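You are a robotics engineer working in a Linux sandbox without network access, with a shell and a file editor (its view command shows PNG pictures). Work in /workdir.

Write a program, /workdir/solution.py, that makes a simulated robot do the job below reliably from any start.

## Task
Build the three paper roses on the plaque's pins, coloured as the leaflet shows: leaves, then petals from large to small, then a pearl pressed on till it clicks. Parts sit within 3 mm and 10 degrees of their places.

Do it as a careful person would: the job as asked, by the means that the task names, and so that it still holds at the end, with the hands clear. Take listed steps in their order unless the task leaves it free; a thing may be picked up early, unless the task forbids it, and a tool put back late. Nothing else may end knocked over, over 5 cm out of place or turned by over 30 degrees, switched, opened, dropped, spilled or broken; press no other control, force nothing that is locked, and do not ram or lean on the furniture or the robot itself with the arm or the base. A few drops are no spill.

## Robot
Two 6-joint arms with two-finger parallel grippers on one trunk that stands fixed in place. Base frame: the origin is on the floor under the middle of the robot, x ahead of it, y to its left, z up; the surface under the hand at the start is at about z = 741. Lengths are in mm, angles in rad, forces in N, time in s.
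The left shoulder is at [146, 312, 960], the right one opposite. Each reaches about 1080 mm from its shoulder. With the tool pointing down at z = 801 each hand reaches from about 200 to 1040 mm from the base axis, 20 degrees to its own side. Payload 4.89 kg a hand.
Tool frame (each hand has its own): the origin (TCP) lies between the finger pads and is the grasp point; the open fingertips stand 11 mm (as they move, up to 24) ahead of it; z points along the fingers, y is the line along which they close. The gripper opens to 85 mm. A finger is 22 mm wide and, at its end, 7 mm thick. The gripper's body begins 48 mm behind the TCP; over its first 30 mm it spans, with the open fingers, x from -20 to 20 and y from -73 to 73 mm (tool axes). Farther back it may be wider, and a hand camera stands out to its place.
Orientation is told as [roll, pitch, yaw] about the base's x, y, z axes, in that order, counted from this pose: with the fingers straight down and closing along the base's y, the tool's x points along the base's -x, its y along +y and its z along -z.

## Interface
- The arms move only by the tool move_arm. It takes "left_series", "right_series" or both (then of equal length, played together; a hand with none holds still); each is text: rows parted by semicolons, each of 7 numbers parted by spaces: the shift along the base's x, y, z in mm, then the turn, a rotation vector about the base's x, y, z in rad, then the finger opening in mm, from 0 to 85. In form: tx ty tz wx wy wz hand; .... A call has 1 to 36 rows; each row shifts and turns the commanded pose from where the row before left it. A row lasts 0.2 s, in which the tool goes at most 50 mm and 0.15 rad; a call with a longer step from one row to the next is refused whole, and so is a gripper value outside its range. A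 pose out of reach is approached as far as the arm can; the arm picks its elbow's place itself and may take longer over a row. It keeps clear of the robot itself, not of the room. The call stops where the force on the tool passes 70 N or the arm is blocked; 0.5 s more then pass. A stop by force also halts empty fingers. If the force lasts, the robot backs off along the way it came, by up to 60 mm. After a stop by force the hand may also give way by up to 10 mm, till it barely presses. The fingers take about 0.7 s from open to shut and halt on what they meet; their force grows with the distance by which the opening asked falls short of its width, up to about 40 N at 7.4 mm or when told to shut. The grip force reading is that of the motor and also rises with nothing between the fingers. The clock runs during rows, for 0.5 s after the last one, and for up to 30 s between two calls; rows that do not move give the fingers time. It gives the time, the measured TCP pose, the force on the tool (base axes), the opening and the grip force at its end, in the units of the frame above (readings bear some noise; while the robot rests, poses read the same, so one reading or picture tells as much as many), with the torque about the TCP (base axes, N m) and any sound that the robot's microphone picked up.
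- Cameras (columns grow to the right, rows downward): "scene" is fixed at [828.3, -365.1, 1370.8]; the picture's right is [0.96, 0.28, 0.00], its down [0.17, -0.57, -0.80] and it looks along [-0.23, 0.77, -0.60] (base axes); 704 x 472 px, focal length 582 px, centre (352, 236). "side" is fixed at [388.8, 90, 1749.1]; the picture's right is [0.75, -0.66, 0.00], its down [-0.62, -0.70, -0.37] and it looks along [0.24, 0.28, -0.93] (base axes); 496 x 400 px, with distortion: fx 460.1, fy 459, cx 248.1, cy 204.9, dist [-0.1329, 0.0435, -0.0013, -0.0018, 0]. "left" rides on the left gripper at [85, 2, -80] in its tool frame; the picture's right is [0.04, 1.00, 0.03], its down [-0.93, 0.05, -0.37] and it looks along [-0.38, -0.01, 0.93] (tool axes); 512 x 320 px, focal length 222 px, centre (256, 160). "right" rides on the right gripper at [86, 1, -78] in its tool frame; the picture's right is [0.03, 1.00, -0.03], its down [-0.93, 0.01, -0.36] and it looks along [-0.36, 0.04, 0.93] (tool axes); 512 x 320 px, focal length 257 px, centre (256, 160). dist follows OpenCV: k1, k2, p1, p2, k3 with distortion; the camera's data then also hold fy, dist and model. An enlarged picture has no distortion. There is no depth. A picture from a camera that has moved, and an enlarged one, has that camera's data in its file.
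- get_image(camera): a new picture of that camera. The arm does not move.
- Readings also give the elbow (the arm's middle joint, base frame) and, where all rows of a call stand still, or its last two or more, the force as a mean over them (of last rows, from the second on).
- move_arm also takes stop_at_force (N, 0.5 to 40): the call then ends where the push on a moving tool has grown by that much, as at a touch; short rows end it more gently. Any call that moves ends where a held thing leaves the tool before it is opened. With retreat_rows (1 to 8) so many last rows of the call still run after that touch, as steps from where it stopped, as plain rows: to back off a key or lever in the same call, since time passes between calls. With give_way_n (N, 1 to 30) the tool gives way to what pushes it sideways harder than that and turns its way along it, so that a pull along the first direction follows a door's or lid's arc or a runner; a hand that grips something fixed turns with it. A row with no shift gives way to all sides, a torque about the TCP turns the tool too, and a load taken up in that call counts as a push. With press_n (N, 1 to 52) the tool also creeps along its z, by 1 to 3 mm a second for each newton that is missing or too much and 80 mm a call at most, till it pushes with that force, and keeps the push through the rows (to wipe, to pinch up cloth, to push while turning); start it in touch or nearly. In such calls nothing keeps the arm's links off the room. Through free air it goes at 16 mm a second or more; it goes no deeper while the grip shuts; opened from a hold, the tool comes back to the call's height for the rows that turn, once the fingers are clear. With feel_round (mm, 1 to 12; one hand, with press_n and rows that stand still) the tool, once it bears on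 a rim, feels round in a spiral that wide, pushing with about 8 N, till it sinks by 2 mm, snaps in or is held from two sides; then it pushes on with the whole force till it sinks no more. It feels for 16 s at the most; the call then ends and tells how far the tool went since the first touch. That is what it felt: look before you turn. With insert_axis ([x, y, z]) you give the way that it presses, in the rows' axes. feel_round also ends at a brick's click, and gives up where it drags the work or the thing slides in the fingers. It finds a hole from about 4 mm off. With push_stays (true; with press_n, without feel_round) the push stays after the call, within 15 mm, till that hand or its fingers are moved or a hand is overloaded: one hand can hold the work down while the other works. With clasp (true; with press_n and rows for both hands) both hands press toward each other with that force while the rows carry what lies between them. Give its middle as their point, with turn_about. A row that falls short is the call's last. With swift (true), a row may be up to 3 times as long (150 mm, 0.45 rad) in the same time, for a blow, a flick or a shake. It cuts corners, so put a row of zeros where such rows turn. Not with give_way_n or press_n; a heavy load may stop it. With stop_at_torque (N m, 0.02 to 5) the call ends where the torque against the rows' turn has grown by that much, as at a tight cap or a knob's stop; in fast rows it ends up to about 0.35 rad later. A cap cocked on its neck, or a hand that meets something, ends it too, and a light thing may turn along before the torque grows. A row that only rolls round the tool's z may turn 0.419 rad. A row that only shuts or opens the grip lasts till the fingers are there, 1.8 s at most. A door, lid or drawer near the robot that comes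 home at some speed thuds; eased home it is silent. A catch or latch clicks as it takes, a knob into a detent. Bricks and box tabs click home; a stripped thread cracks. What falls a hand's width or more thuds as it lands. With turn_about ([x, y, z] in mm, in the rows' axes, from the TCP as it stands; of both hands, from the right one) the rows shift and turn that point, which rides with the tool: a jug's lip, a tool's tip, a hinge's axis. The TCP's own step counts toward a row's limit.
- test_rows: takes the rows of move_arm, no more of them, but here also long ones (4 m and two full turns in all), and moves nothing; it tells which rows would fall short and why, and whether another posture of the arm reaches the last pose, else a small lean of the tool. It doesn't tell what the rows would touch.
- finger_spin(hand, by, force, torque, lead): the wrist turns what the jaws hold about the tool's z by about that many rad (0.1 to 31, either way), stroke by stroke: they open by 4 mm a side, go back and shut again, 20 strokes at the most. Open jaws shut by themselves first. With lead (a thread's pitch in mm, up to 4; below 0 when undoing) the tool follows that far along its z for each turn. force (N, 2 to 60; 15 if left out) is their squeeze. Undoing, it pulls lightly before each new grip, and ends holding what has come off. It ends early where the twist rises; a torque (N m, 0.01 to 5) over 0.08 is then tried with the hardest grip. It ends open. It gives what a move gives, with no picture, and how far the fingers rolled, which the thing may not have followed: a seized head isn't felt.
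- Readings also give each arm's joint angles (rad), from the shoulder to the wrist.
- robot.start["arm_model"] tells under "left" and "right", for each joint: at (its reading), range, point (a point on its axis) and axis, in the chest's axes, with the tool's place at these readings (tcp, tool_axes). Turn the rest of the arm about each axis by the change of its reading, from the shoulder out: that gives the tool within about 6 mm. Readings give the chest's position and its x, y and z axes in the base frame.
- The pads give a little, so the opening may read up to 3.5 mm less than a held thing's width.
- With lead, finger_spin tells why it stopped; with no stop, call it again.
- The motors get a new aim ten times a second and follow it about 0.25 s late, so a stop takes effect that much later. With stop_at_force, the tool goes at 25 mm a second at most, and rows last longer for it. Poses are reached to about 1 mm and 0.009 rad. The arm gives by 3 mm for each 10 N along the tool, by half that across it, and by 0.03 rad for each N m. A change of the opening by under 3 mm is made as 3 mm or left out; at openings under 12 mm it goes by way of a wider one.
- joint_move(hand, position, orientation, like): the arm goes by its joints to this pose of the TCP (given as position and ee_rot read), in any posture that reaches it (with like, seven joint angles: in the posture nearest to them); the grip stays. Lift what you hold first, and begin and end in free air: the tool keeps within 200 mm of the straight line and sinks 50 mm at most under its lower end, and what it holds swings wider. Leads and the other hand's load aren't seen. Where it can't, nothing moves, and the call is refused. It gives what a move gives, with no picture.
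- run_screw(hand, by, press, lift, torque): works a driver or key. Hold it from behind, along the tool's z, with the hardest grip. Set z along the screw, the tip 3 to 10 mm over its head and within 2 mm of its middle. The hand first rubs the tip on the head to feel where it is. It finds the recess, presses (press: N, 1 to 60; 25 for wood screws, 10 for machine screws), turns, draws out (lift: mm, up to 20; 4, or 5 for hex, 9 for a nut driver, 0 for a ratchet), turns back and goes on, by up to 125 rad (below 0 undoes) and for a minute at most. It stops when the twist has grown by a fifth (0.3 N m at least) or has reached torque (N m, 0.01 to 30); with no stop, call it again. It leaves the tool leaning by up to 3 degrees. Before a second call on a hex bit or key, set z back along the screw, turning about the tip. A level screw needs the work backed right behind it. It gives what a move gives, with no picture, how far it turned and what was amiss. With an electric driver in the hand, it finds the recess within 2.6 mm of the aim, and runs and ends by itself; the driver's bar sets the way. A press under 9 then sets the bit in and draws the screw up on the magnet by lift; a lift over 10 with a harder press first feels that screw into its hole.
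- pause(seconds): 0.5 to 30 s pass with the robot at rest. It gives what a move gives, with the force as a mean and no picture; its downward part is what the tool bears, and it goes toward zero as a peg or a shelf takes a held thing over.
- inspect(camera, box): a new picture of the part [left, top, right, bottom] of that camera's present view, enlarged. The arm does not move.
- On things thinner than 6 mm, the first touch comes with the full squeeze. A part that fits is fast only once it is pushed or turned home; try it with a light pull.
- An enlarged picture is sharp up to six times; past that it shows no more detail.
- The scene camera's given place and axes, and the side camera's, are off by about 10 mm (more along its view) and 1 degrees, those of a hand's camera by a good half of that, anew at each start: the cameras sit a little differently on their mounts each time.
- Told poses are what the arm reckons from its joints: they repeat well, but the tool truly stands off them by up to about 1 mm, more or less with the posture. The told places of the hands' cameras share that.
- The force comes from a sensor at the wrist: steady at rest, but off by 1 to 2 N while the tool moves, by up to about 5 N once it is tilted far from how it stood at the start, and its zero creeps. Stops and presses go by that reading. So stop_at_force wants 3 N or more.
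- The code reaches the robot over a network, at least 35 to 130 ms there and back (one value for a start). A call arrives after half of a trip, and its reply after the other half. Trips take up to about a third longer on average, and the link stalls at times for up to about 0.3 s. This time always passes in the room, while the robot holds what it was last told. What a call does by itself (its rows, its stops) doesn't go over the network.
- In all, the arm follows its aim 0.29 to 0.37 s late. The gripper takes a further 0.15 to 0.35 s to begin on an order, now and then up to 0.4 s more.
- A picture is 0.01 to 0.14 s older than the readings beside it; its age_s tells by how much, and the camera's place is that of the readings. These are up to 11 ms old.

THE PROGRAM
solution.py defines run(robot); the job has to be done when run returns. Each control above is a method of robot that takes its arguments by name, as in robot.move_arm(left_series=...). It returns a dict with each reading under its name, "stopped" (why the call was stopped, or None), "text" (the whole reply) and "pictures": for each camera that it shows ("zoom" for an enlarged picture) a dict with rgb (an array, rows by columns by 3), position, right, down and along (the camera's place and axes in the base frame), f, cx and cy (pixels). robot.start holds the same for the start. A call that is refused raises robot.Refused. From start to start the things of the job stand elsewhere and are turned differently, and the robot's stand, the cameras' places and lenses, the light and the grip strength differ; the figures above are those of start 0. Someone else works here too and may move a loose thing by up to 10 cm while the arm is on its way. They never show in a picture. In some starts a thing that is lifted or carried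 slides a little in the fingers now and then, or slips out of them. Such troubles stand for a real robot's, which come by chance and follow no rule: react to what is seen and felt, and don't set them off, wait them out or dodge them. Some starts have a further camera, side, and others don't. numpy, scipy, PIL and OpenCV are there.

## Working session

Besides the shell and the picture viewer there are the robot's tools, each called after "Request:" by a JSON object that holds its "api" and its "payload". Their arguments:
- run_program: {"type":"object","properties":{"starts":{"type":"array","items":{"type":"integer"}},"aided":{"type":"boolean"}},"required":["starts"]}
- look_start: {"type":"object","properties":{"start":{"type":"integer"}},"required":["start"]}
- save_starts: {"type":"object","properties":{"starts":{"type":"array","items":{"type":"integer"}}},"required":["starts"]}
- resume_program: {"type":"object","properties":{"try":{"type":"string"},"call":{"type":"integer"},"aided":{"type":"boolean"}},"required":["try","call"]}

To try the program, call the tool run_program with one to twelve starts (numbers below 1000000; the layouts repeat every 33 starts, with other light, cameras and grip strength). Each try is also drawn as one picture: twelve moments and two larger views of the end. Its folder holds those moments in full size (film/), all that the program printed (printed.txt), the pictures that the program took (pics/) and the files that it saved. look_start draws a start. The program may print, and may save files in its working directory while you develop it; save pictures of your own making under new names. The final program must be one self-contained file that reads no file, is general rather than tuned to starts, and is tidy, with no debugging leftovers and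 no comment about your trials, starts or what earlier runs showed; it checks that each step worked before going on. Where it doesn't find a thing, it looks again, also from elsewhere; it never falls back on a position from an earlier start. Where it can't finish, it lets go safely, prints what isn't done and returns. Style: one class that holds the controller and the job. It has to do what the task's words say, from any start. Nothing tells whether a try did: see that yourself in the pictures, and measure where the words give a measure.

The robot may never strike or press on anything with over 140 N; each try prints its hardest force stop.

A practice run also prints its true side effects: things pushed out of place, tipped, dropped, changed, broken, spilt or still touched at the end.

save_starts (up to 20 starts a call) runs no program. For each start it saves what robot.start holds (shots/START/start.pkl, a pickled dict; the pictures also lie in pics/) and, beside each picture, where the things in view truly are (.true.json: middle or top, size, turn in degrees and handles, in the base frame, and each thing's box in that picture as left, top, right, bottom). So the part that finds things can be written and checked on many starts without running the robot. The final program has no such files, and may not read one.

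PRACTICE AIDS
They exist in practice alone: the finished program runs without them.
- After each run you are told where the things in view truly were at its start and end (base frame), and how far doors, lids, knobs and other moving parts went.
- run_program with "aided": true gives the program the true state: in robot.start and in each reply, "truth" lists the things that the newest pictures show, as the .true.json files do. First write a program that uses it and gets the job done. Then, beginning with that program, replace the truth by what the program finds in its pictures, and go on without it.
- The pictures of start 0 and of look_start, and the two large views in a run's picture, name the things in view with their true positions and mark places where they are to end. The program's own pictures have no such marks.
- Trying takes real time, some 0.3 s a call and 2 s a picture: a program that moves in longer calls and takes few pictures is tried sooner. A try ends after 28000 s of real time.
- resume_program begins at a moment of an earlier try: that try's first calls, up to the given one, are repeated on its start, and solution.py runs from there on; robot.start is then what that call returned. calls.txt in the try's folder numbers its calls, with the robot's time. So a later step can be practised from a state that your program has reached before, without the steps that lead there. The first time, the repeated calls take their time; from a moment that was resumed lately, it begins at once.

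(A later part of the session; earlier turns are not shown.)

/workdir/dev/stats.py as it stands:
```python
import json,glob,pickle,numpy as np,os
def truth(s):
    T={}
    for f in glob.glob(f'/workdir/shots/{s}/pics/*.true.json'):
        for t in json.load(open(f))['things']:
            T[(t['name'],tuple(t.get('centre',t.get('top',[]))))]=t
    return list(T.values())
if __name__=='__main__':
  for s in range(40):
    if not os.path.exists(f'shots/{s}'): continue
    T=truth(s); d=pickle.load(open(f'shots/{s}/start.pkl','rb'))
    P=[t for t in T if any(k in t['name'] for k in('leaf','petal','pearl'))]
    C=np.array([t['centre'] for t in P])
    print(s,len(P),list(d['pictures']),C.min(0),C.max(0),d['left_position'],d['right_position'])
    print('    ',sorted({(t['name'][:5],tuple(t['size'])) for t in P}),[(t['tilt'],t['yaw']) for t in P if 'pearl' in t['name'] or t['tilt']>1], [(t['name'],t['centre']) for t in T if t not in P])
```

```bash
cd /workdir; grep -h -o '{"name": "door plaque[^}]*}' shots/*/pics/*.true.json | head; cat > dev/base.py <<'E'
import numpy as np, cv2, pickle, json
from scipy.spatial.transform import Rotation as Rot
R0=np.diag([-1.,1.,-1.])
class B:
    def __init__(s,robot):
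        s.r=robot; s.last=robot.start
        s.p={h:np.array(robot.start[h+'_position'],float) for h in('left','right')}
        s.R={h:Rot.from_euler('xyz',robot.start[h+'_ee_rot']) for h in('left','right')}
        s.g={h:min(85,robot.start[h+'_opening']) for h in('left','right')}
        s.n=0
    def go(s,p=None,R=None,g=None,h='left',step=45,still=0,**kw):
        p=s.p[h] if p is None else np.array(p,float); R=s.R[h] if R is None else R; g=s.g[h] if g is None else g
        d=p-s.p[h]; w=(R*s.R[h].inv()).as_rotvec()
        n=max(1,int(np.ceil(max(np.linalg.norm(d)/step,np.linalg.norm(w)/0.14))))
        rows=[' '.join('%.5f'%v for v in [*d/n,*w/n,g])]*n+['0 0 0 0 0 0 %.2f'%g]*still
        for i in range(0,len(rows),36):
            s.last=s.r.move_arm(**{h+'_series':';'.join(rows[i:i+36])},**kw)
            if s.last['stopped']: break
        s.p[h]=p; s.R[h]=R; s.g[h]=g
        if s.last['stopped']:
            print('STOPPED',s.last['stopped']); s.p[h]=np.array(s.last[h+'_position'])
        return s.last
    def save(s,name,res):
        pickle.dump(res,open(name+'.pkl','wb'))
    def pic(s,name,cam='left'):
        r=s.r.get_image(camera=cam); s.save(name,r); return r['pictures'][cam]
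    def zoom(s,name,box,cam='left'):
        r=s.r.inspect(camera=cam,box=[int(v) for v in box]); s.save(name,r); return r['pictures']['zoom']
def proj(c,P):
    d=np.asarray(P,float)-c['position']; z=d@c['along']
    return np.stack([c['cx']+c['f']*(d@c['right'])/z,c['cy']+c['f']*(d@c['down'])/z],-1)
def E(r=0,p=0,y=0): return Rot.from_euler('xyz',[r,p,y])
E
cat dev/base.py > solution.py; cat >> solution.py <<'E'
def run(robot):
    b=B(robot)
    T=robot.start['truth']; print(T)
    b.zoom('leaflet_scene',[470,100,704,472],'scene')
    b.zoom('leaflet_side',[290,10,496,230],'side')
    r=b.go([700,300,950],E(0,-0.6,0)); print(r['text'], list(r), list(r['pictures']))
    c=b.pic('leaflet'); 
    b.zoom('l1',[0,0,256,160]); b.zoom('l2',[256,0,512,160]);b.zoom('l3',[0,100,256,260]); z=b.zoom('l4',[256,100,512,260])
    print({k:v for k,v in z.items() if k!='rgb'},z['rgb'].shape)
    for name,P in [('pearl',[474,368,747]),('leaf',[472,464,745]),('large',[573,506,747]),('medium',[705,432,747]),('small',[707,264,747]),('pearl2',[743,111,747])]:
        r=b.go([P[0],P[1],830],E())
        c=b.pic(name); u,v=proj(c,P)
        b.zoom(name+'_z',[u-60,v-50,u+60,v+50])
    r=b.go([560,330,850],E(0,-0.3,0)); c=b.pic('plaque'); print(r['text'])
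    b.zoom('plaque_z',[128,60,384,220])
    print(b.last.get('truth'))
E
```

```text
{"name": "door plaque", "centre": [704.0, 234.0, 763.0], "size": [224.0, 88.0, 42.0], "yaw": -98.0, "tilt": 0, "foot_top_z": [742.0, 784.0], "box": [167, 208, 313, 261]}
{"name": "door plaque", "centre": [704.0, 234.0, 763.0], "size": [224.0, 88.0, 42.0], "yaw": -98.0, "tilt": 0, "foot_top_z": [742.0, 784.0], "box": [367, 130, 500, 175]}
{"name": "door plaque", "centre": [704.0, 234.0, 763.0], "size": [224.0, 88.0, 42.0], "yaw": -98.0, "tilt": 0, "foot_top_z": [742.0, 784.0], "box": [336, 192, 431, 286]}
{"name": "door plaque", "centre": [704.0, 234.0, 763.0], "size": [224.0, 88.0, 42.0], "yaw": -98.0, "tilt": 0, "foot_top_z": [742.0, 784.0], "box": [197, 178, 269, 216]}
```

Request:
{"api": "run_program", "payload": {"starts": [0], "aided": true}}

```text
start 0: the program ran to its end; ended at 17 s after 29 calls; force stops 0; side effects: none; picture: runs/004_start0/film.png
truly, at the start (base frame, mm): leaf ring middle [742.0, 541.0, 745.0], turned -4.0 degrees; leaf ring middle [421.0, 318.0, 745.0], turned 115.0 degrees; leaf ring middle [472.0, 464.0, 745.0], turned -81.0 degrees; large petal cup middle [641.0, 151.0, 747.0], turned 131.0 degrees; large petal cup middle [663.0, 538.0, 747.0], turned -162.0 degrees; large petal cup middle [573.0, 506.0, 747.0], turned 75.0 degrees; medium petal cup middle [413.0, 521.0, 747.0], turned -20.0 degrees; medium petal cup middle [461.0, 230.0, 747.0], turned -3.0 degrees; medium petal cup middle [705.0, 432.0, 747.0], turned -75.0 degrees; small petal cup middle [729.0, 379.0, 747.0], turned -115.0 degrees; small petal cup middle [707.0, 264.0, 747.0], turned -88.0 degrees; small petal cup middle [826.0, 499.0, 747.0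], turned 107.0 degrees; pearl stud middle [777.0, 85.0, 747.0], turned -103.0 degrees; pearl stud middle [743.0, 111.0, 747.0], turned 57.0 degrees; pearl stud middle [474.0, 368.0, 747.0], turned 61.0 degrees; short shop wall middle [590.0, -26.0, 788.0], turned -82.0 degrees
truly, at the end (base frame, mm): leaf ring middle [742.0, 541.0, 745.0], turned -4.0 degrees; leaf ring middle [421.0, 318.0, 745.0], turned 115.0 degrees; leaf ring middle [472.0, 464.0, 745.0], turned -81.0 degrees; large petal cup middle [641.0, 151.0, 747.0], turned 131.0 degrees; large petal cup middle [663.0, 538.0, 747.0], turned -162.0 degrees; large petal cup middle [573.0, 506.0, 747.0], turned 75.0 degrees; medium petal cup middle [413.0, 521.0, 747.0], turned -20.0 degrees; medium petal cup middle [461.0, 230.0, 747.0], turned -3.0 degrees; medium petal cup middle [705.0, 432.0, 747.0], turned -75.0 degrees; small petal cup middle [729.0, 379.0, 747.0], turned -115.0 degrees; small petal cup middle [707.0, 264.0, 747.0], turned -88.0 degrees; small petal cup middle [826.0, 499.0, 747.0], turned 107.0 degrees; pearl stud middle [777.0, 85.0, 747.0], turned -103.0 degrees; pearl stud middle [743.0, 111.0, 747.0], turned 57.0 degrees; pearl stud middle [474.0, 368.0, 747.0], turned 61.0 degrees; door plaque middle [570.0, 312.0, 762.0], turned -91.0 degrees
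1.0, -340.0, 1355.9]
left joints allow a turn about the tool's z of: [2.793, -3.142]
chest position: [-0.2, -0.1, 960.1]
chest axes: [[1.0, 0.0002, 0.0001], [-0.0002, 1.0, 0.0], [-0.0001, 0.0, 1.0]]
stops so far: 1
[{'name': 'leaf ring', 'centre': [742.0, 541.0, 745.0], 'size': [54.0, 52.0, 9.0], 'yaw': -4.0, 'tilt': 0, 'foot_top_z': [741.0, 750.0]}, {'name': 'leaf ring', 'centre': [421.0, 318.0, 745.0], 'size': [54.0, 52.0, 9.0], 'yaw': 115.0, 'tilt': 0, 'foot_top_z': [741.0, 750.0]}, {'name': 'leaf ring', 'centre': [472.0, 464.0, 745.0], 'size': [54.0, 52.0, 9.0], 'yaw': -81.0, 'tilt': 0, 'foot_top_z': [741.0, 750.0]}, {'name': 'large petal cup', 'centre': [641.0, 151.0, 747.0], 'size': [50.0, 47.0, 12.0], 'yaw': 131.0, 'tilt': 0, 'foot_top_z': [741.0, 753.0]}, {'name': 'large petal cup', 'centre': [663.0, 538.0, 747.0], 'size': [50.0, 47.0, 12.0], 'yaw': -162.0, 'tilt': 0, 'foot_top_z': [741.0, 753.0]}, {'name': 'large petal cup', 'centre': [573.0, 506.0, 747.0], 'size': [50.0, 47.0, 12.0], 'yaw': 75.0, 'tilt': 0, 'foot_top_z': [741.0, 753.0]}, {'name': 'medium petal cup', 'centre': [413.0, 521.0, 747.0], 'size': [38.0, 36.0, 13.0], 'yaw': -20.0, 'tilt': 0, 'foot_top_z': [741.0, 753.0]}, {'name': 'medium petal cup', 'centre': [461.0, 230.0, 747.0], 'size': [38.0, 36.0, 13.0], 'yaw': -3.0, 'tilt': 0, 'foot_top_z': [741.0, 753.0]}, {'name': 'medium petal cup', 'centre': [705.0, 432.0, 747.0], 'size': [38.0, 36.0, 13.0], 'yaw': -75.0, 'tilt': 0, 'foot_top_z': [741.0, 753.0]}, {'name': 'small petal cup', 'centre': [729.0, 379.0, 747.0], 'size': [27.0, 25.0, 13.0], 'yaw': -115.0, 'tilt': 0, 'foot_top_z': [741.0, 754.0]}, {'name': 'small petal cup', 'centre': [707.0, 264.0, 747.0], 'size': [27.0, 25.0, 13.0], 'yaw': -88.0, 'tilt': 0, 'foot_top_z': [741.0, 754.0]}, {'name':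 'small petal cup', 'centre': [826.0, 499.0, 747.0], 'size': [27.0, 25.0, 13.0], 'yaw': 107.0, 'tilt': 0, 'foot_top_z': [741.0, 754.0]}, {'name': 'pearl stud', 'centre': [777.0, 85.0, 747.0], 'size': [13.0, 13.0, 18.0], 'yaw': -103.0, 'tilt': 88, 'foot_top_z': [740.0, 753.0]}, {'name': 'pearl stud', 'centre': [743.0, 111.0, 747.0], 'size': [13.0, 13.0, 18.0], 'yaw': 57.0, 'tilt': 88, 'foot_top_z': [740.0, 753.0]}, {'name': 'pearl stud', 'centre': [474.0, 368.0, 747.0], 'size': [13.0, 13.0, 18.0], 'yaw': 61.0, 'tilt': 88, 'foot_top_z': [740.0, 753.0]}, {'name': 'door plaque', 'centre': [570.0, 312.0, 762.0], 'size': [225.0, 88.0, 42.0], 'yaw': -91.0, 'tilt': 0, 'foot_top_z': [741.0, 783.0]}]
```

```bash
cd /workdir/runs/004_start0; ls . pics; cat calls.txt | cut -c1-200; cut -c1-600 printed.txt | sed -n 2,60p
```

```text
.:
calls.txt
film
film.png
l1.pkl
l2.pkl
l3.pkl
l4.pkl
large.pkl
large_z.pkl
leaf.pkl
leaf_z.pkl
leaflet.pkl
leaflet_scene.pkl
leaflet_side.pkl
medium.pkl
medium_z.pkl
pearl.pkl
pearl2.pkl
pearl2_z.pkl
pearl_z.pkl
pics
plaque.pkl
plaque_z.pkl
printed.txt
small.pkl
small_z.pkl
solution.py

pics:
000_left.json
000_left.png
000_right.json
000_right.png
000_scene.json
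000_scene.png
000_side.json
000_side.png
001_zoom.json
001_zoom.png
002_zoom.json
002_zoom.png
004_left.json
004_left.png
005_zoom.json
005_zoom.png
006_zoom.json
006_zoom.png
007_zoom.json
007_zoom.png
008_zoom.json
008_zoom.png
011_left.json
011_left.png
012_zoom.json
012_zoom.png
014_left.json
014_left.png
015_zoom.json
015_zoom.png
017_left.json
017_left.png
018_zoom.json
018_zoom.png
021_left.json
021_left.png
022_zoom.json
022_zoom.png
024_left.json
024_left.png
025_zoom.json
025_zoom.png
027_left.json
027_left.png
028_zoom.json
028_zoom.png
031_left.json
031_left.png
032_zoom.json
032_zoom.png
1 0.0 s inspect
2 0.1 s inspect
3 3.6 s move_arm
4 3.6 s get_image
5 3.6 s inspect
6 3.7 s inspect
7 3.7 s inspect
8 3.8 s inspect
9 6.5 s move_arm
10 6.5 s get_image
11 6.5 s inspect
12 7.8 s move_arm
13 7.8 s get_image
14 7.8 s inspect
15 9.1 s move_arm
16 9.1 s get_image
17 9.1 s inspect
18 11.6 s move_arm
19 11.7 s get_image
20 11.7 s inspect
21 13.1 s move_arm
22 13.2 s get_image
23 13.2 s inspect
24 14.6 s move_arm
25 14.7 s get_image
26 14.7 s inspect
27 16.9 s move_arm
28 16.9 s get_image
29 17.0 s inspect
time: 3.6
left_position: [700.0, 300.7, 951.0]
left_ee_rot: [0.003, -0.599, 0.0]
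left_wrist_force: [0.5, 0.0, -0.3]
left_moment: [0.0, 0.0, -0.03]
left_opening: 85.3
left_gripper_force: 0.0
left_joint angles: [-0.028, 0.318, 0.0, 2.011, 2.927, 1.559, -0.023]
left_elbow: [193.2, 417.1, 1364.1]
right_position: [559.8, 5.9, 1074.3]
right_ee_rot: [0.0, 0.002, 0.0]
right_wrist_force: [-0.4, 0.0, -0.1]
right_moment: [0.01, -0.07, -0.02]
right_opening: 85.3
right_gripper_force: 0.2
right_joint angles: [0.501, 0.368, 0.0, 1.304, 1.672, 1.571, 0.501]
right_elbow: [191.0, -340.0, 1355.9]
left joints allow a turn about the tool's z of: [2.967, -2.967]
chest position: [-0.1, -0.1, 960.1]
chest axes: [[1.0, 0.0, 0.0], [0.0, 1.0, 0.0], [0.0, 0.0, 1.0]] ['stopped', 'text', 'time', 'left_position', 'left_ee_rot', 'left_wrist_force', 'left_moment', 'left_opening', 'left_gripper_force', 'left_joint angles', 'left_elbow', 'right_position', 'right_ee_rot', 'right_wrist_force', 'right_moment', 'right_opening', 'right_gripper_force', 'right_joint angles', 'right_elbow', "left joints allow a turn about the tool's z of", 'chest position', 'chest axes', 'truth', 'pictures'] []
{'position': array([585.6, 301.3, 968.9]), 'right': array([-0.0203,  0.9988, -0.0455]), 'down': array([0.5521, 0.0491, 0.8324]), 'along': array([ 0.8336, -0.0082, -0.5524]), 'f': 444.8, 'cx': 0.0, 'cy': 120.0, 'age_s': 0.132} (320, 512, 3)
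STOPPED stopped in row 3 (left hand): the arm was blocked (forearm on something outside); the commanded pose is now the measured one
time: 16.9
left_position: [559.2, 331.1, 850.8]
left_ee_rot: [-0.003, -0.29, -0.007]
left_wrist_force: [0.0, 0.1, 0.1]
left_moment: [0.01, -0.02, -0.02]
left_opening: 85.3
left_gripper_force: 0.1
left_joint angles: [-0.11, 0.227, 0.0, 2.299, 2.813, 1.534, -0.112]
left_elbow: [155.0, 424.0, 1374.0]
right_position: [559.5, 6.4, 1074.4]
right_ee_rot: [0.0, 0.002, 0.0]
right_wrist_force: [-0.2, -0.2, 0.7]
right_moment: [0.04, -0.01, -0.01]
right_opening: 85.3
right_gripper_force: 0.0
right_joint angles: [0.501, 0.368, 0.0, 1.304, 1.672, 1.571, 0.501]
right_elbow: [191.0, -340.0, 1355.9]
left joints allow a turn about the tool's z of: [2.793, -3.142]
chest position: [-0.2, -0.1, 960.1]
chest axes: [[1.0, 0.0002, 0.0001], [-0.0002, 1.0, 0.0], [-0.0001, 0.0, 1.0]]
stops so far: 1
[{'name': 'leaf ring', 'centre': [742.0, 541.0, 745.0], 'size': [54.0, 52.0, 9.0], 'yaw': -4.0, 'tilt': 0, 'foot_top_z': [741.0, 750.0]}, {'name': 'leaf ring', 'centre': [421.0, 318.0, 745.0], 'size': [54.0, 52.0, 9.0], 'yaw': 115.0, 'tilt': 0, 'foot_top_z': [741.0, 750.0]}, {'name': 'leaf ring', 'centre': [472.0, 464.0, 745.0], 'size': [54.0, 52.0, 9.0], 'yaw': -81.0, 'tilt': 0, 'foot_top_z': [741.0, 750.0]}, {'name': 'large petal cup', 'centre': [641.0, 151.0, 747.0], 'size': [50.0, 47.0, 12.0], 'yaw': 131.0, 'tilt': 0, 'foot_top_z': [741.0, 753.0]}, {'name': 'large petal cup', 'centre': [66
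```

View /workdir/runs/004_start0/film.png

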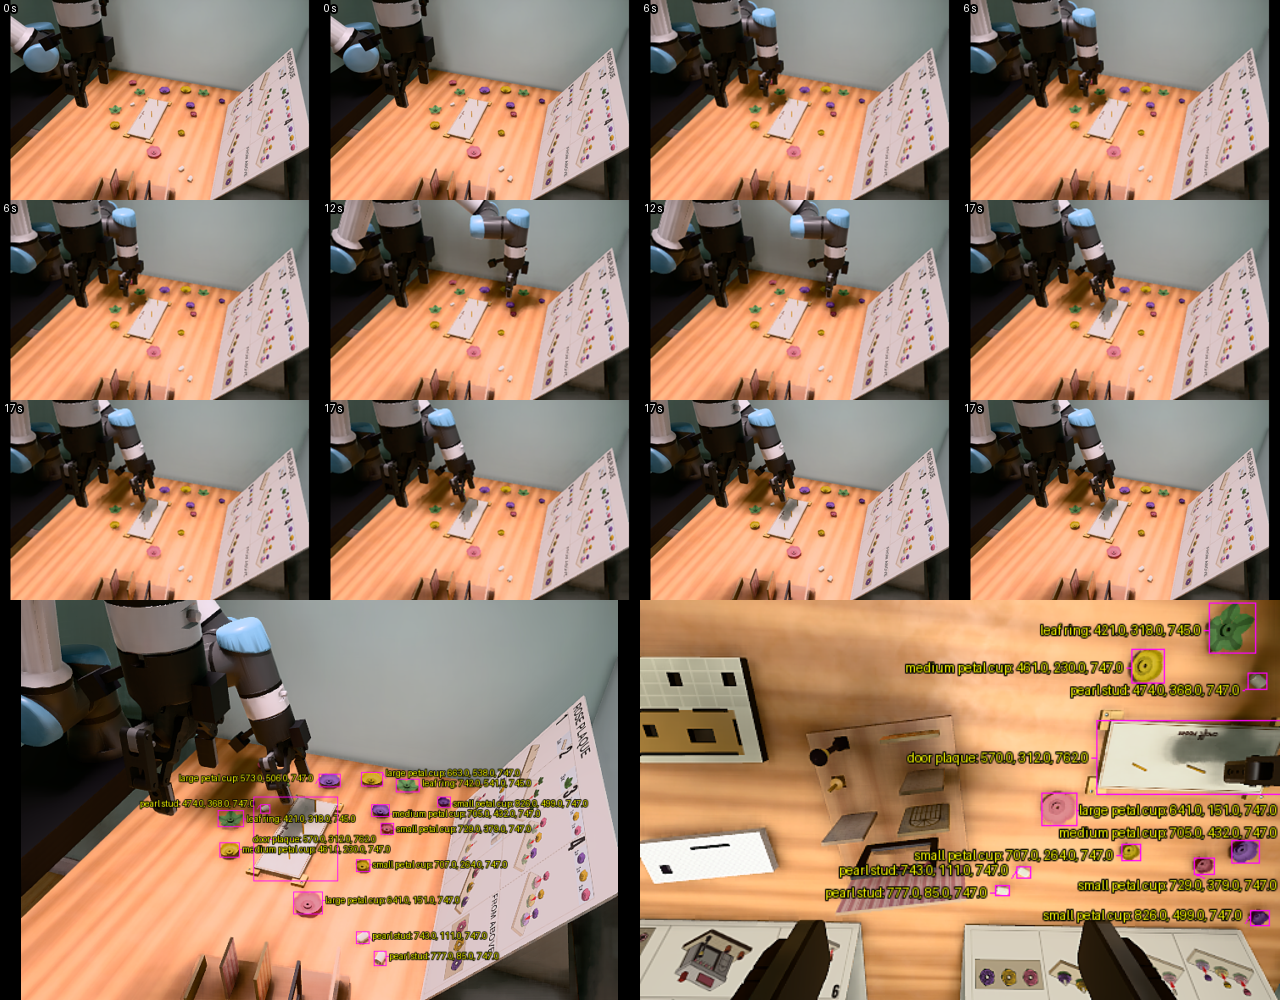

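```bash
cd /workdir; cat > dev/mont.py <<'E'
import sys,cv2,numpy as np
def mont(ims,out,cols=3,w=512):
    ims=[cv2.resize(i,(w,int(i.shape[0]*w/i.shape[1])),interpolation=cv2.INTER_CUBIC) for i in ims]
    h=max(i.shape[0] for i in ims); rows=(len(ims)+cols-1)//cols
    M=np.zeros((rows*h,cols*w,3),np.uint8)
    for k,i in enumerate(ims): M[k//cols*h:k//cols*h+i.shape[0],k%cols*w:k%cols*w+w]=i
    cv2.imwrite(out,M)
if __name__=='__main__':
    out,cols,w=sys.argv[1],int(sys.argv[2]),int(sys.argv[3])
    ims=[]
    for f in sys.argv[4:]:
        i=cv2.imread(f); cv2.putText(i,f.split('/')[-1][:-4],(3,14),0,0.45,(255,255,0),1); ims.append(i)
    mont(ims,out,cols,w)
E
P=runs/004_start0/pics; python3 dev/mont.py /tmp/a.png 2 800 $P/004_left.png $P/005_zoom.png $P/006_zoom.png $P/007_zoom.png $P/008_zoom.png;  python3 dev/mont.py /tmp/b.png 3 560 $P/012_zoom.png $P/015_zoom.png $P/018_zoom.png $P/022_zoom.png $P/025_zoom.png $P/028_zoom.png; python3 dev/mont.py /tmp/c.png 2 800 $P/011_left.png $P/027_left.png $P/031_left.png $P/032_zoom.png; python3 dev/mont.py /tmp/d.png 2 700 $P/001_zoom.png $P/002_zoom.png; file $P/*zoom.png; cat $P/012_zoom.json
```

```text
{"position": [389.5, 369.4, 910.2], "right": [-0.042, 0.9986, -0.0315], "down": [0.9259, 0.0508, 0.3744], "along": [0.3754, -0.0135, -0.9267], "f": 711.6, "cx": 256.0, "cy": 96.0, "age_s": 0.119}bash: file: command not found
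```

View /tmp/a.png

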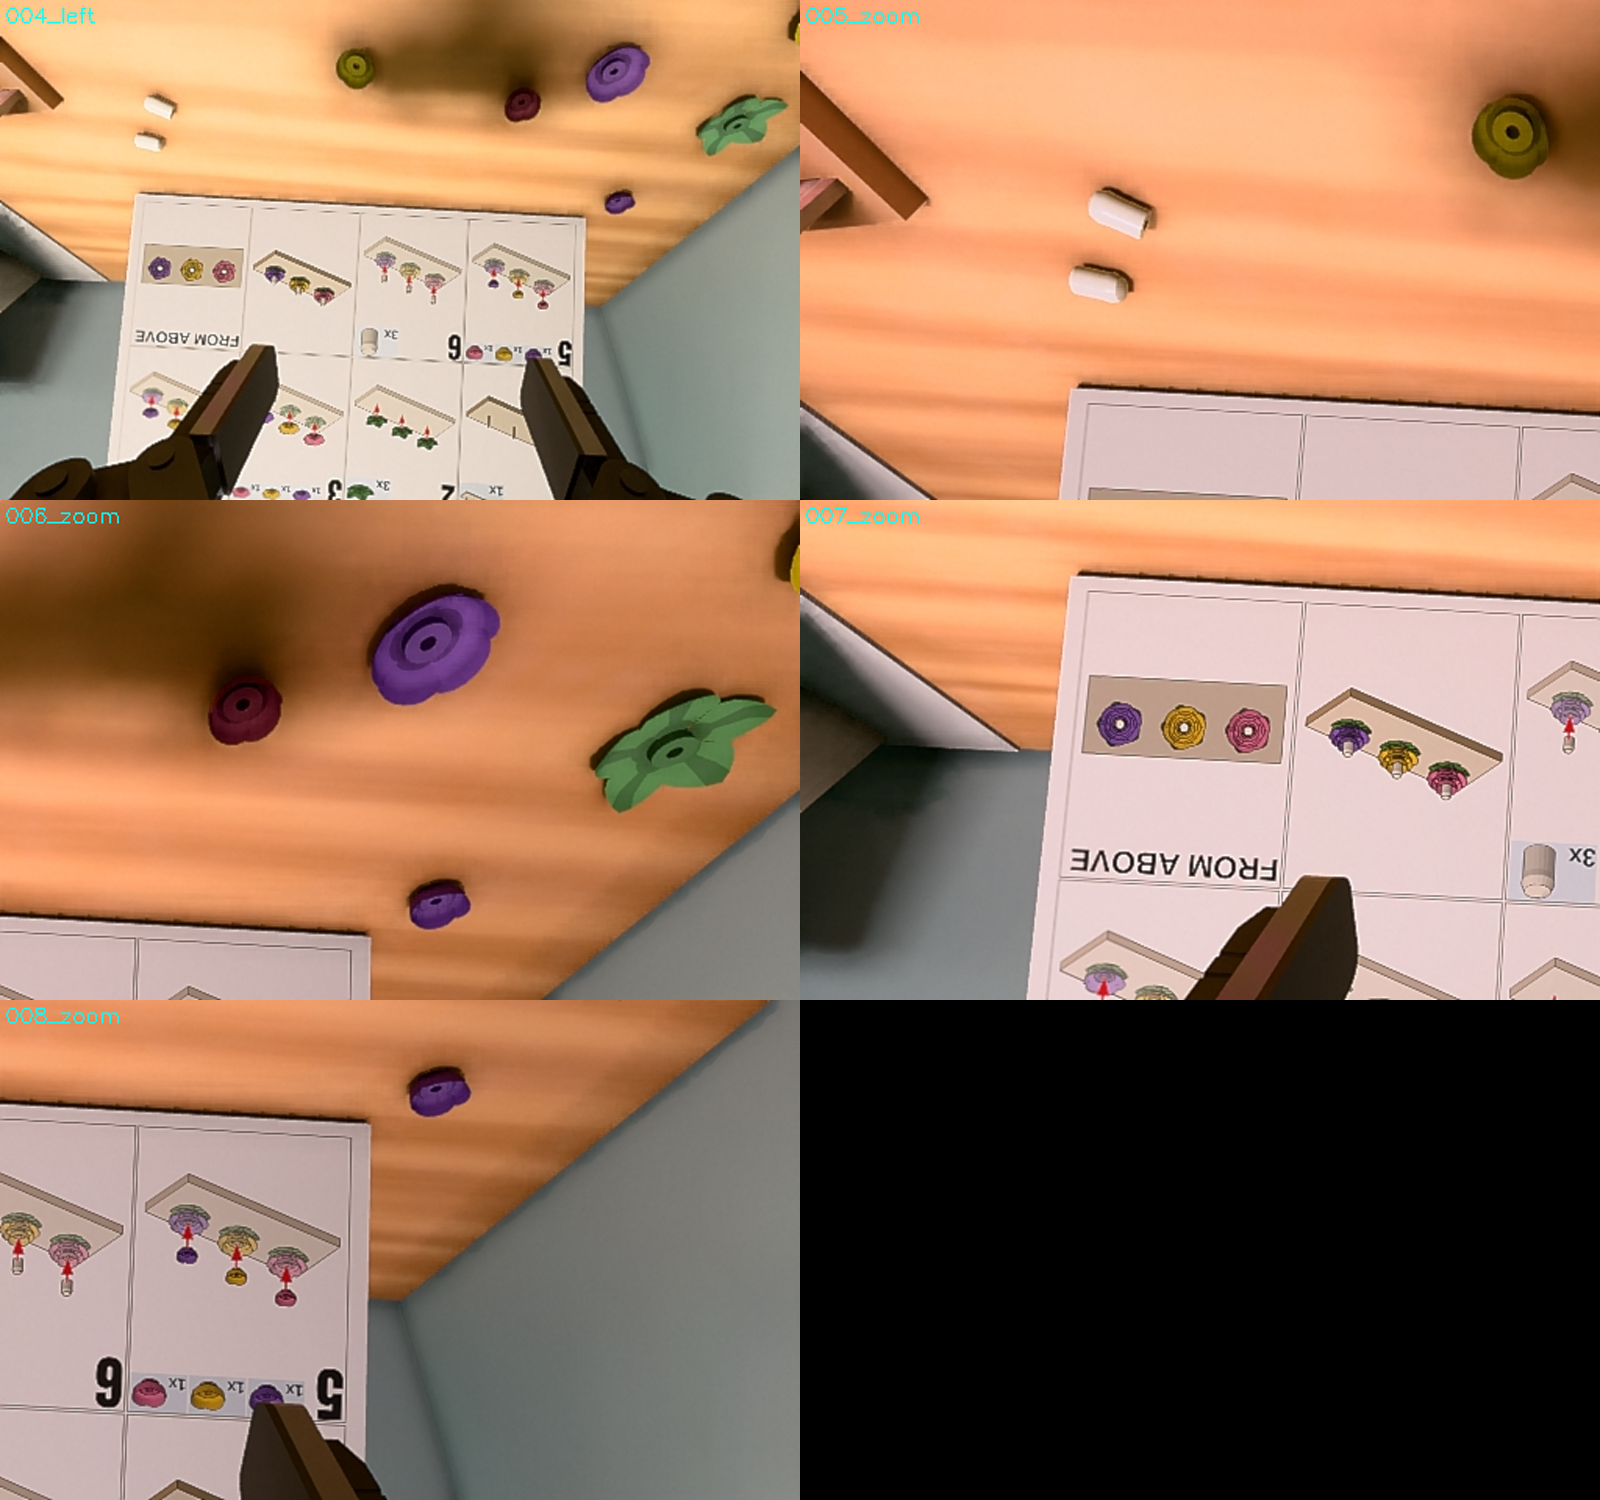

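View /tmp/b.png

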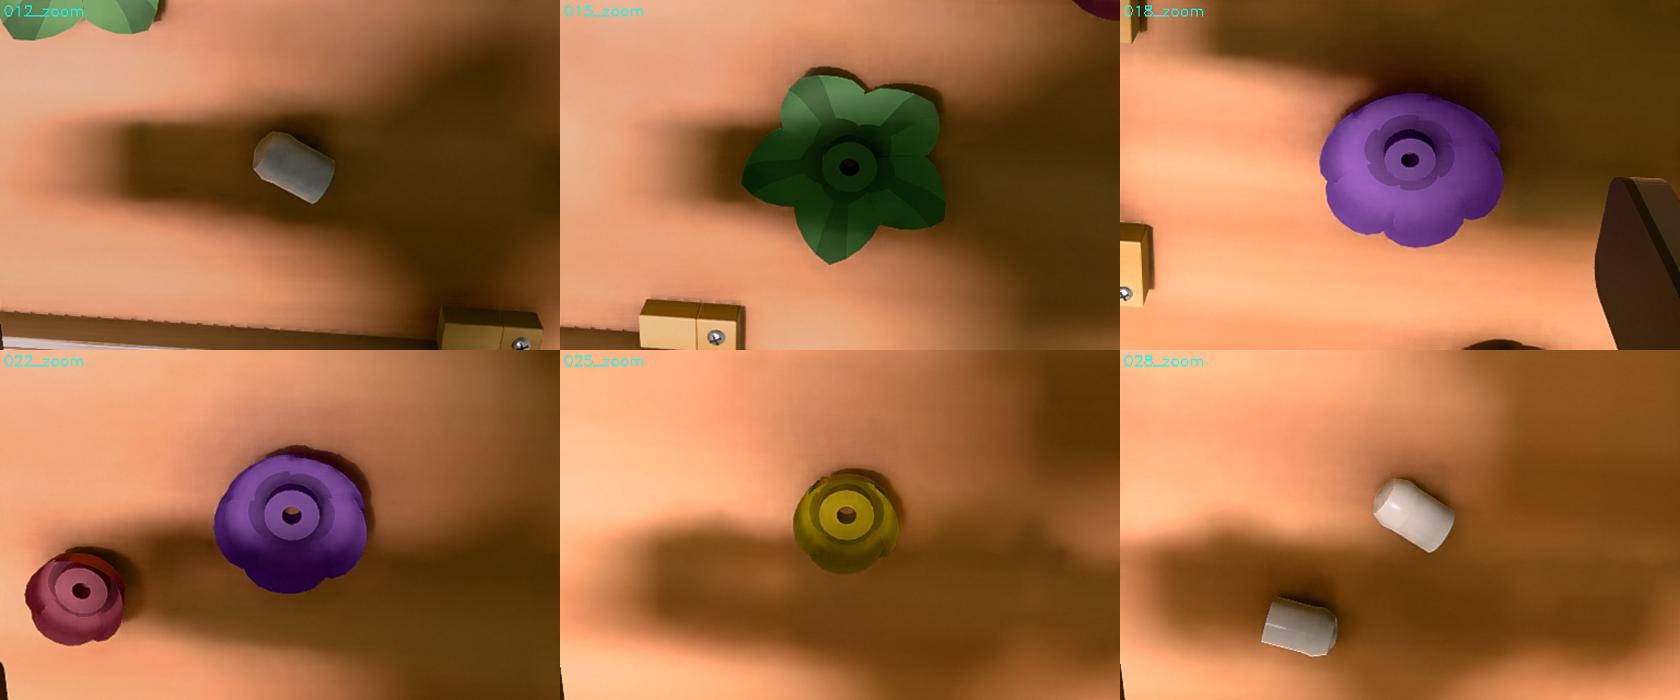

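View /tmp/c.png

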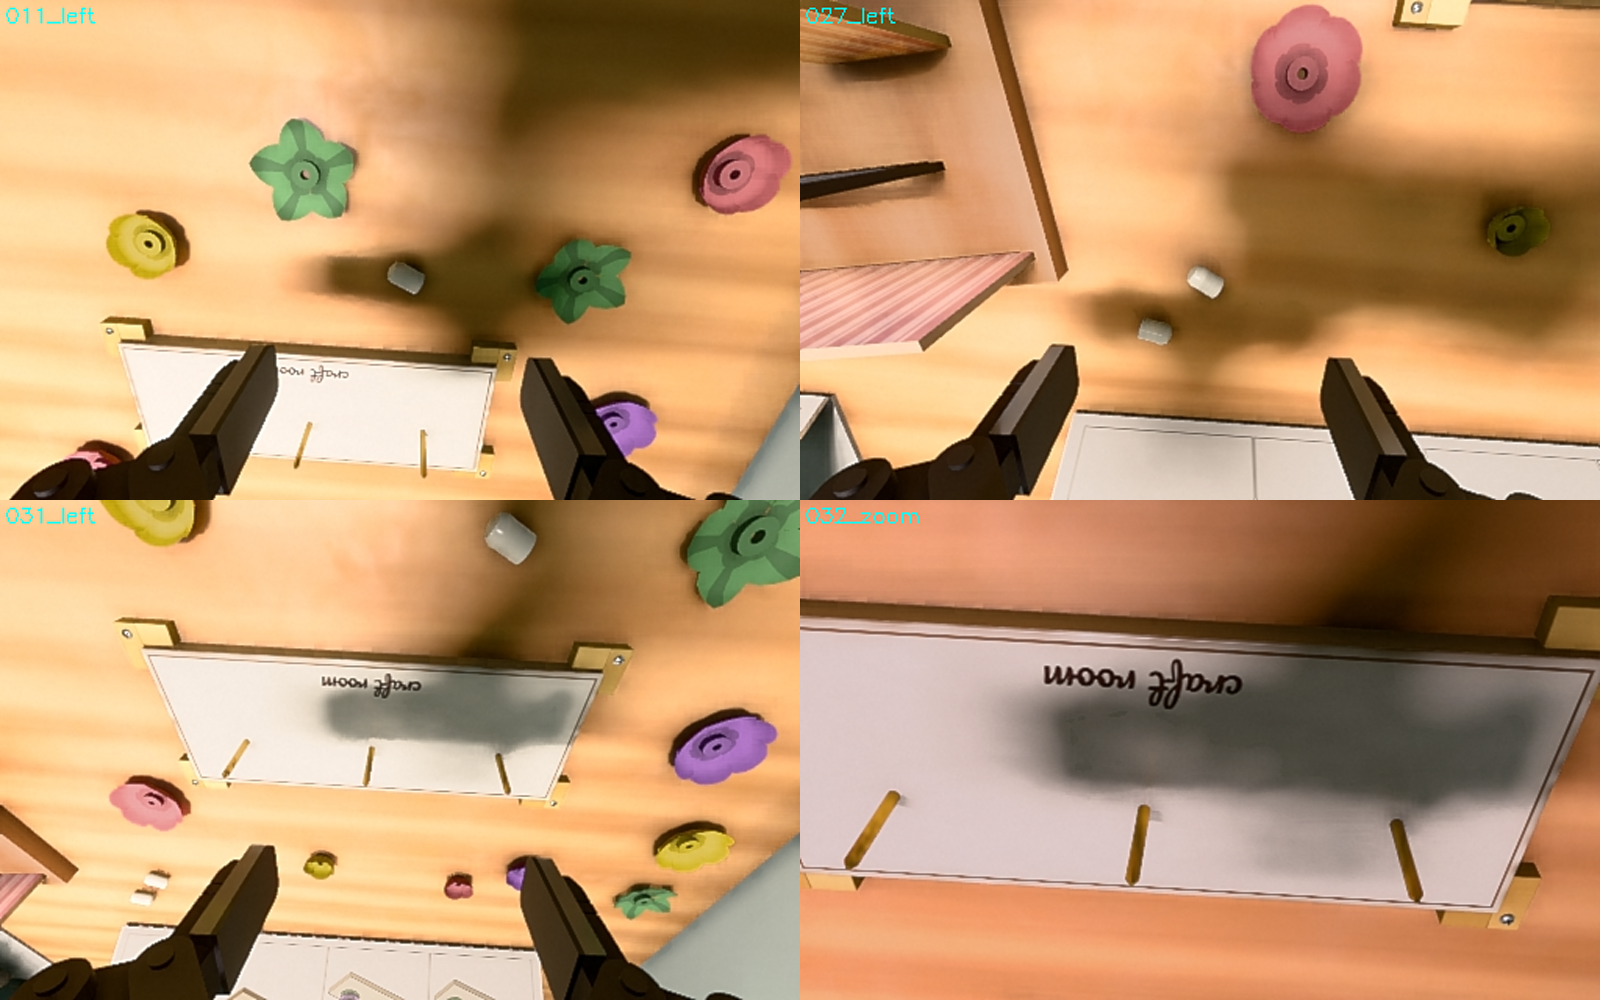

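View /tmp/d.png

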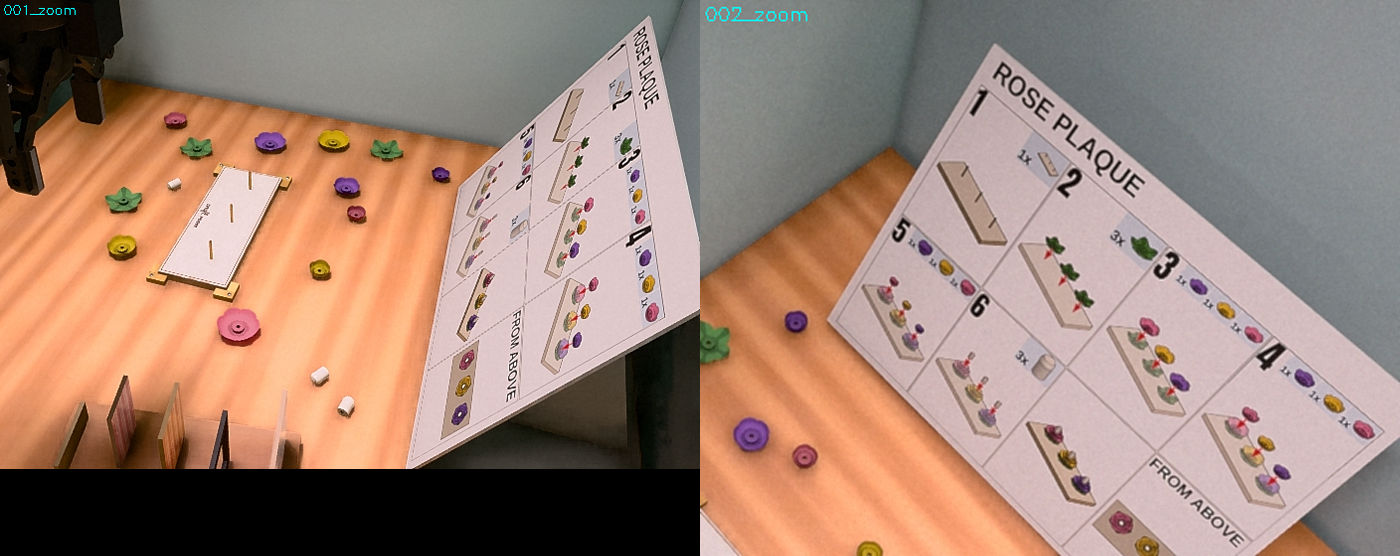

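```bash
cd /workdir; cat > dev/reach.py <<'E'
import sys; sys.path.insert(0,'dev')
from stats import *
for s in range(33):
    T=truth(s)
    P=[t for t in T if any(k in t['name'] for k in('leaf','petal','pearl'))]
    C=np.array([t['centre'] for t in P])
    dl=np.hypot(C[:,0]-60,C[:,1]-420); dr=np.hypot(C[:,0]-60,C[:,1]+420)
    D=np.linalg.norm(C[:,None,:2]-C[None,:,:2],axis=2)+np.eye(15)*1e3
    r=np.array([max(t['size'])/2 for t in P]); G=D-r[:,None]-r[None]
    print(s,'min/max left %d %d'%(dl.min(),dl.max()),'mean',C.mean(0).round(),'gap %.0f'%G.min(),[(P[i]['name'][:5],P[i]['centre'][:2],int(dl[i]),int(dr[i])) for i in range(15) if dl[i]>880])
E
python3 dev/reach.py; python3 dev/mont.py /tmp/a.png 3 600 $(for s in 5 7 10 16 17 19 20 24 32; do echo shots/$s/pics/000_scene.png; done);  python3 dev/mont.py /tmp/b.png 3 560 $(for s in 5 7 10 16 17 19 20 24 32; do echo shots/$s/pics/000_side.png; done)
```

```text
0 min/max left 367 791 mean [623. 360. 747.] gap 25 []
1 min/max left 481 926 mean [717. 174. 748.] gap 32 [('leaf ', [877.0, -17.0], 926, 910)]
2 min/max left 394 849 mean [681. 290. 755.] gap 18 []
3 min/max left 299 773 mean [597. 295. 740.] gap 27 []
4 min/max left 535 917 mean [790. 322. 738.] gap 27 [('leaf ', [976.0, 368.0], 917, 1208), ('large', [940.0, 245.0], 897, 1103)]
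5 min/max left 571 982 mean [751. 141. 742.] gap 17 [('leaf ', [909.0, -74.0], 982, 916), ('small', [852.0, -84.0], 938, 860), ('pearl', [823.0, -36.0], 888, 854)]
6 min/max left 535 908 mean [779. 275. 756.] gap 16 [('large', [844.0, 9.0], 885, 893), ('mediu', [968.0, 413.0], 908, 1232)]
7 min/max left 548 943 mean [780. 389. 745.] gap 20 [('leaf ', [956.0, 123.0], 943, 1047), ('small', [911.0, 656.0], 883, 1371), ('pearl', [940.0, 396.0], 880, 1200)]
8 min/max left 435 877 mean [693. 298. 742.] gap 16 []
9 min/max left 585 974 mean [784. 198. 751.] gap 13 [('leaf ', [900.0, 142.0], 884, 1010), ('mediu', [946.0, 380.0], 886, 1193), ('small', [920.0, 195.0], 888, 1057), ('pearl', [919.0, -40.0], 974, 939)]
10 min/max left 527 994 mean [804. 202. 745.] gap 21 [('leaf ', [860.0, 12.0], 898, 909), ('mediu', [983.0, 203.0], 948, 1113), ('small', [1054.0, 394.0], 994, 1284), ('small', [956.0, 306.0], 903, 1153), ('pearl', [916.0, 81.0], 920, 991)]
11 min/max left 386 797 mean [685. 431. 738.] gap 15 []
12 min/max left 437 877 mean [702. 237. 744.] gap 24 []
13 min/max left 459 916 mean [769. 367. 741.] gap 42 [('leaf ', [939.0, 284.0], 889, 1126), ('mediu', [925.0, 118.0], 916, 1018)]
14 min/max left 358 862 mean [692. 320. 744.] gap 27 []
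15 min/max left 560 927 mean [786. 270. 754.] gap 17 [('mediu', [960.0, 203.0], 925, 1094), ('small', [966.0, 324.0], 911, 1172), ('small', [950.0, 412.0], 890, 1218), ('pearl', [941.0, 131.0], 927, 1039)]
16 min/max left 574 1016 mean [843. 130. 737.] gap 24 [('leaf ', [1013.0, 319.0], 958, 1205), ('leaf ', [975.0, 113.0], 965, 1058), ('leaf ', [893.0, 62.0], 906, 962), ('mediu', [900.0, -83.0], 979, 905), ('mediu', [928.0, 179.0], 900, 1054), ('small', [867.0, -37.0], 927, 893), ('pearl', [907.0, -142.0], 1016, 891), ('pearl', [1024.0, 213.0], 985, 1153)]
17 min/max left 512 991 mean [760. 161. 736.] gap 16 [('leaf ', [863.0, -161.0], 991, 843), ('small', [937.0, 179.0], 909, 1062), ('pearl', [920.0, 6.0], 954, 959)]
18 min/max left 434 891 mean [742. 489. 740.] gap 31 [('leaf ', [905.0, 704.0], 891, 1406)]
19 min/max left 616 1013 mean [835. 123. 742.] gap 31 [('leaf ', [956.0, 359.0], 898, 1187), ('leaf ', [918.0, -119.0], 1013, 909), ('large', [947.0, 270.0], 899, 1123), ('mediu', [959.0, -37.0], 1008, 977), ('mediu', [791.0, -92.0], 892, 801), ('small', [875.0, 61.0], 890, 946), ('pearl', [979.0, 134.0], 962, 1073), ('pearl', [1042.0, 223.0], 1001, 1173), ('pearl', [920.0, 166.0], 896, 1040)]
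20 min/max left 471 1005 mean [781. 153. 738.] gap 18 [('leaf ', [889.0, -149.0], 1005, 872), ('mediu', [903.0, 87.0], 906, 983), ('pearl', [1038.0, 265.0], 990, 1194), ('pearl', [905.0, -32.0], 958, 929)]
21 min/max left 495 941 mean [714. 185. 745.] gap 18 [('mediu', [893.0, 67.0], 904, 964), ('pearl', [895.0, -14.0], 941, 928)]
22 min/max left 312 766 mean [572. 366. 744.] gap 40 []
23 min/max left 506 938 mean [778. 216. 738.] gap 20 [('leaf ', [940.0, 214.0], 903, 1084), ('large', [965.0, 407.0], 905, 1225), ('mediu', [929.0, 135.0], 914, 1031), ('pearl', [879.0, -38.0], 938, 903)]
24 min/max left 368 786 mean [637. 485. 737.] gap 26 []
25 min/max left 472 842 mean [716. 392. 753.] gap 14 []
26 min/max left 421 902 mean [739. 239. 744.] gap 30 [('mediu', [880.0, 44.0], 902, 942)]
27 min/max left 534 928 mean [770. 213. 753.] gap 25 [('leaf ', [900.0, 95.0], 900, 985), ('large', [988.0, 396.0], 928, 1235), ('small', [922.0, 197.0], 890, 1060), ('pearl', [940.0, 275.0], 891, 1121)]
28 min/max left 609 984 mean [812. 219. 753.] gap 32 [('leaf ', [919.0, -33.0], 971, 942), ('mediu', [938.0, 42.0], 955, 992), ('small', [1018.0, 193.0], 984, 1137), ('small', [930.0, 144.0], 912, 1036), ('pearl', [961.0, 427.0], 901, 1236)]
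29 min/max left 560 947 mean [823. 300. 746.] gap 18 [('leaf ', [953.0, 432.0], 893, 1234), ('large', [1007.0, 389.0], 947, 1245), ('large', [937.0, 215.0], 900, 1082), ('pearl', [884.0, 109.0], 880, 979)]
30 min/max left 589 952 mean [829. 212. 736.] gap 23 [('leaf ', [978.0, 308.0], 924, 1171), ('leaf ', [957.0, 129.0], 943, 1051), ('mediu', [908.0, -14.0], 952, 940), ('mediu', [1009.0, 429.0], 949, 1273), ('small', [917.0, 205.0], 883, 1060), ('pearl', [875.0, 41.0], 898, 936)]
31 min/max left 400 852 mean [722. 381. 745.] gap 22 []
32 min/max left 285 802 mean [655. 418. 744.] gap 23 []
```

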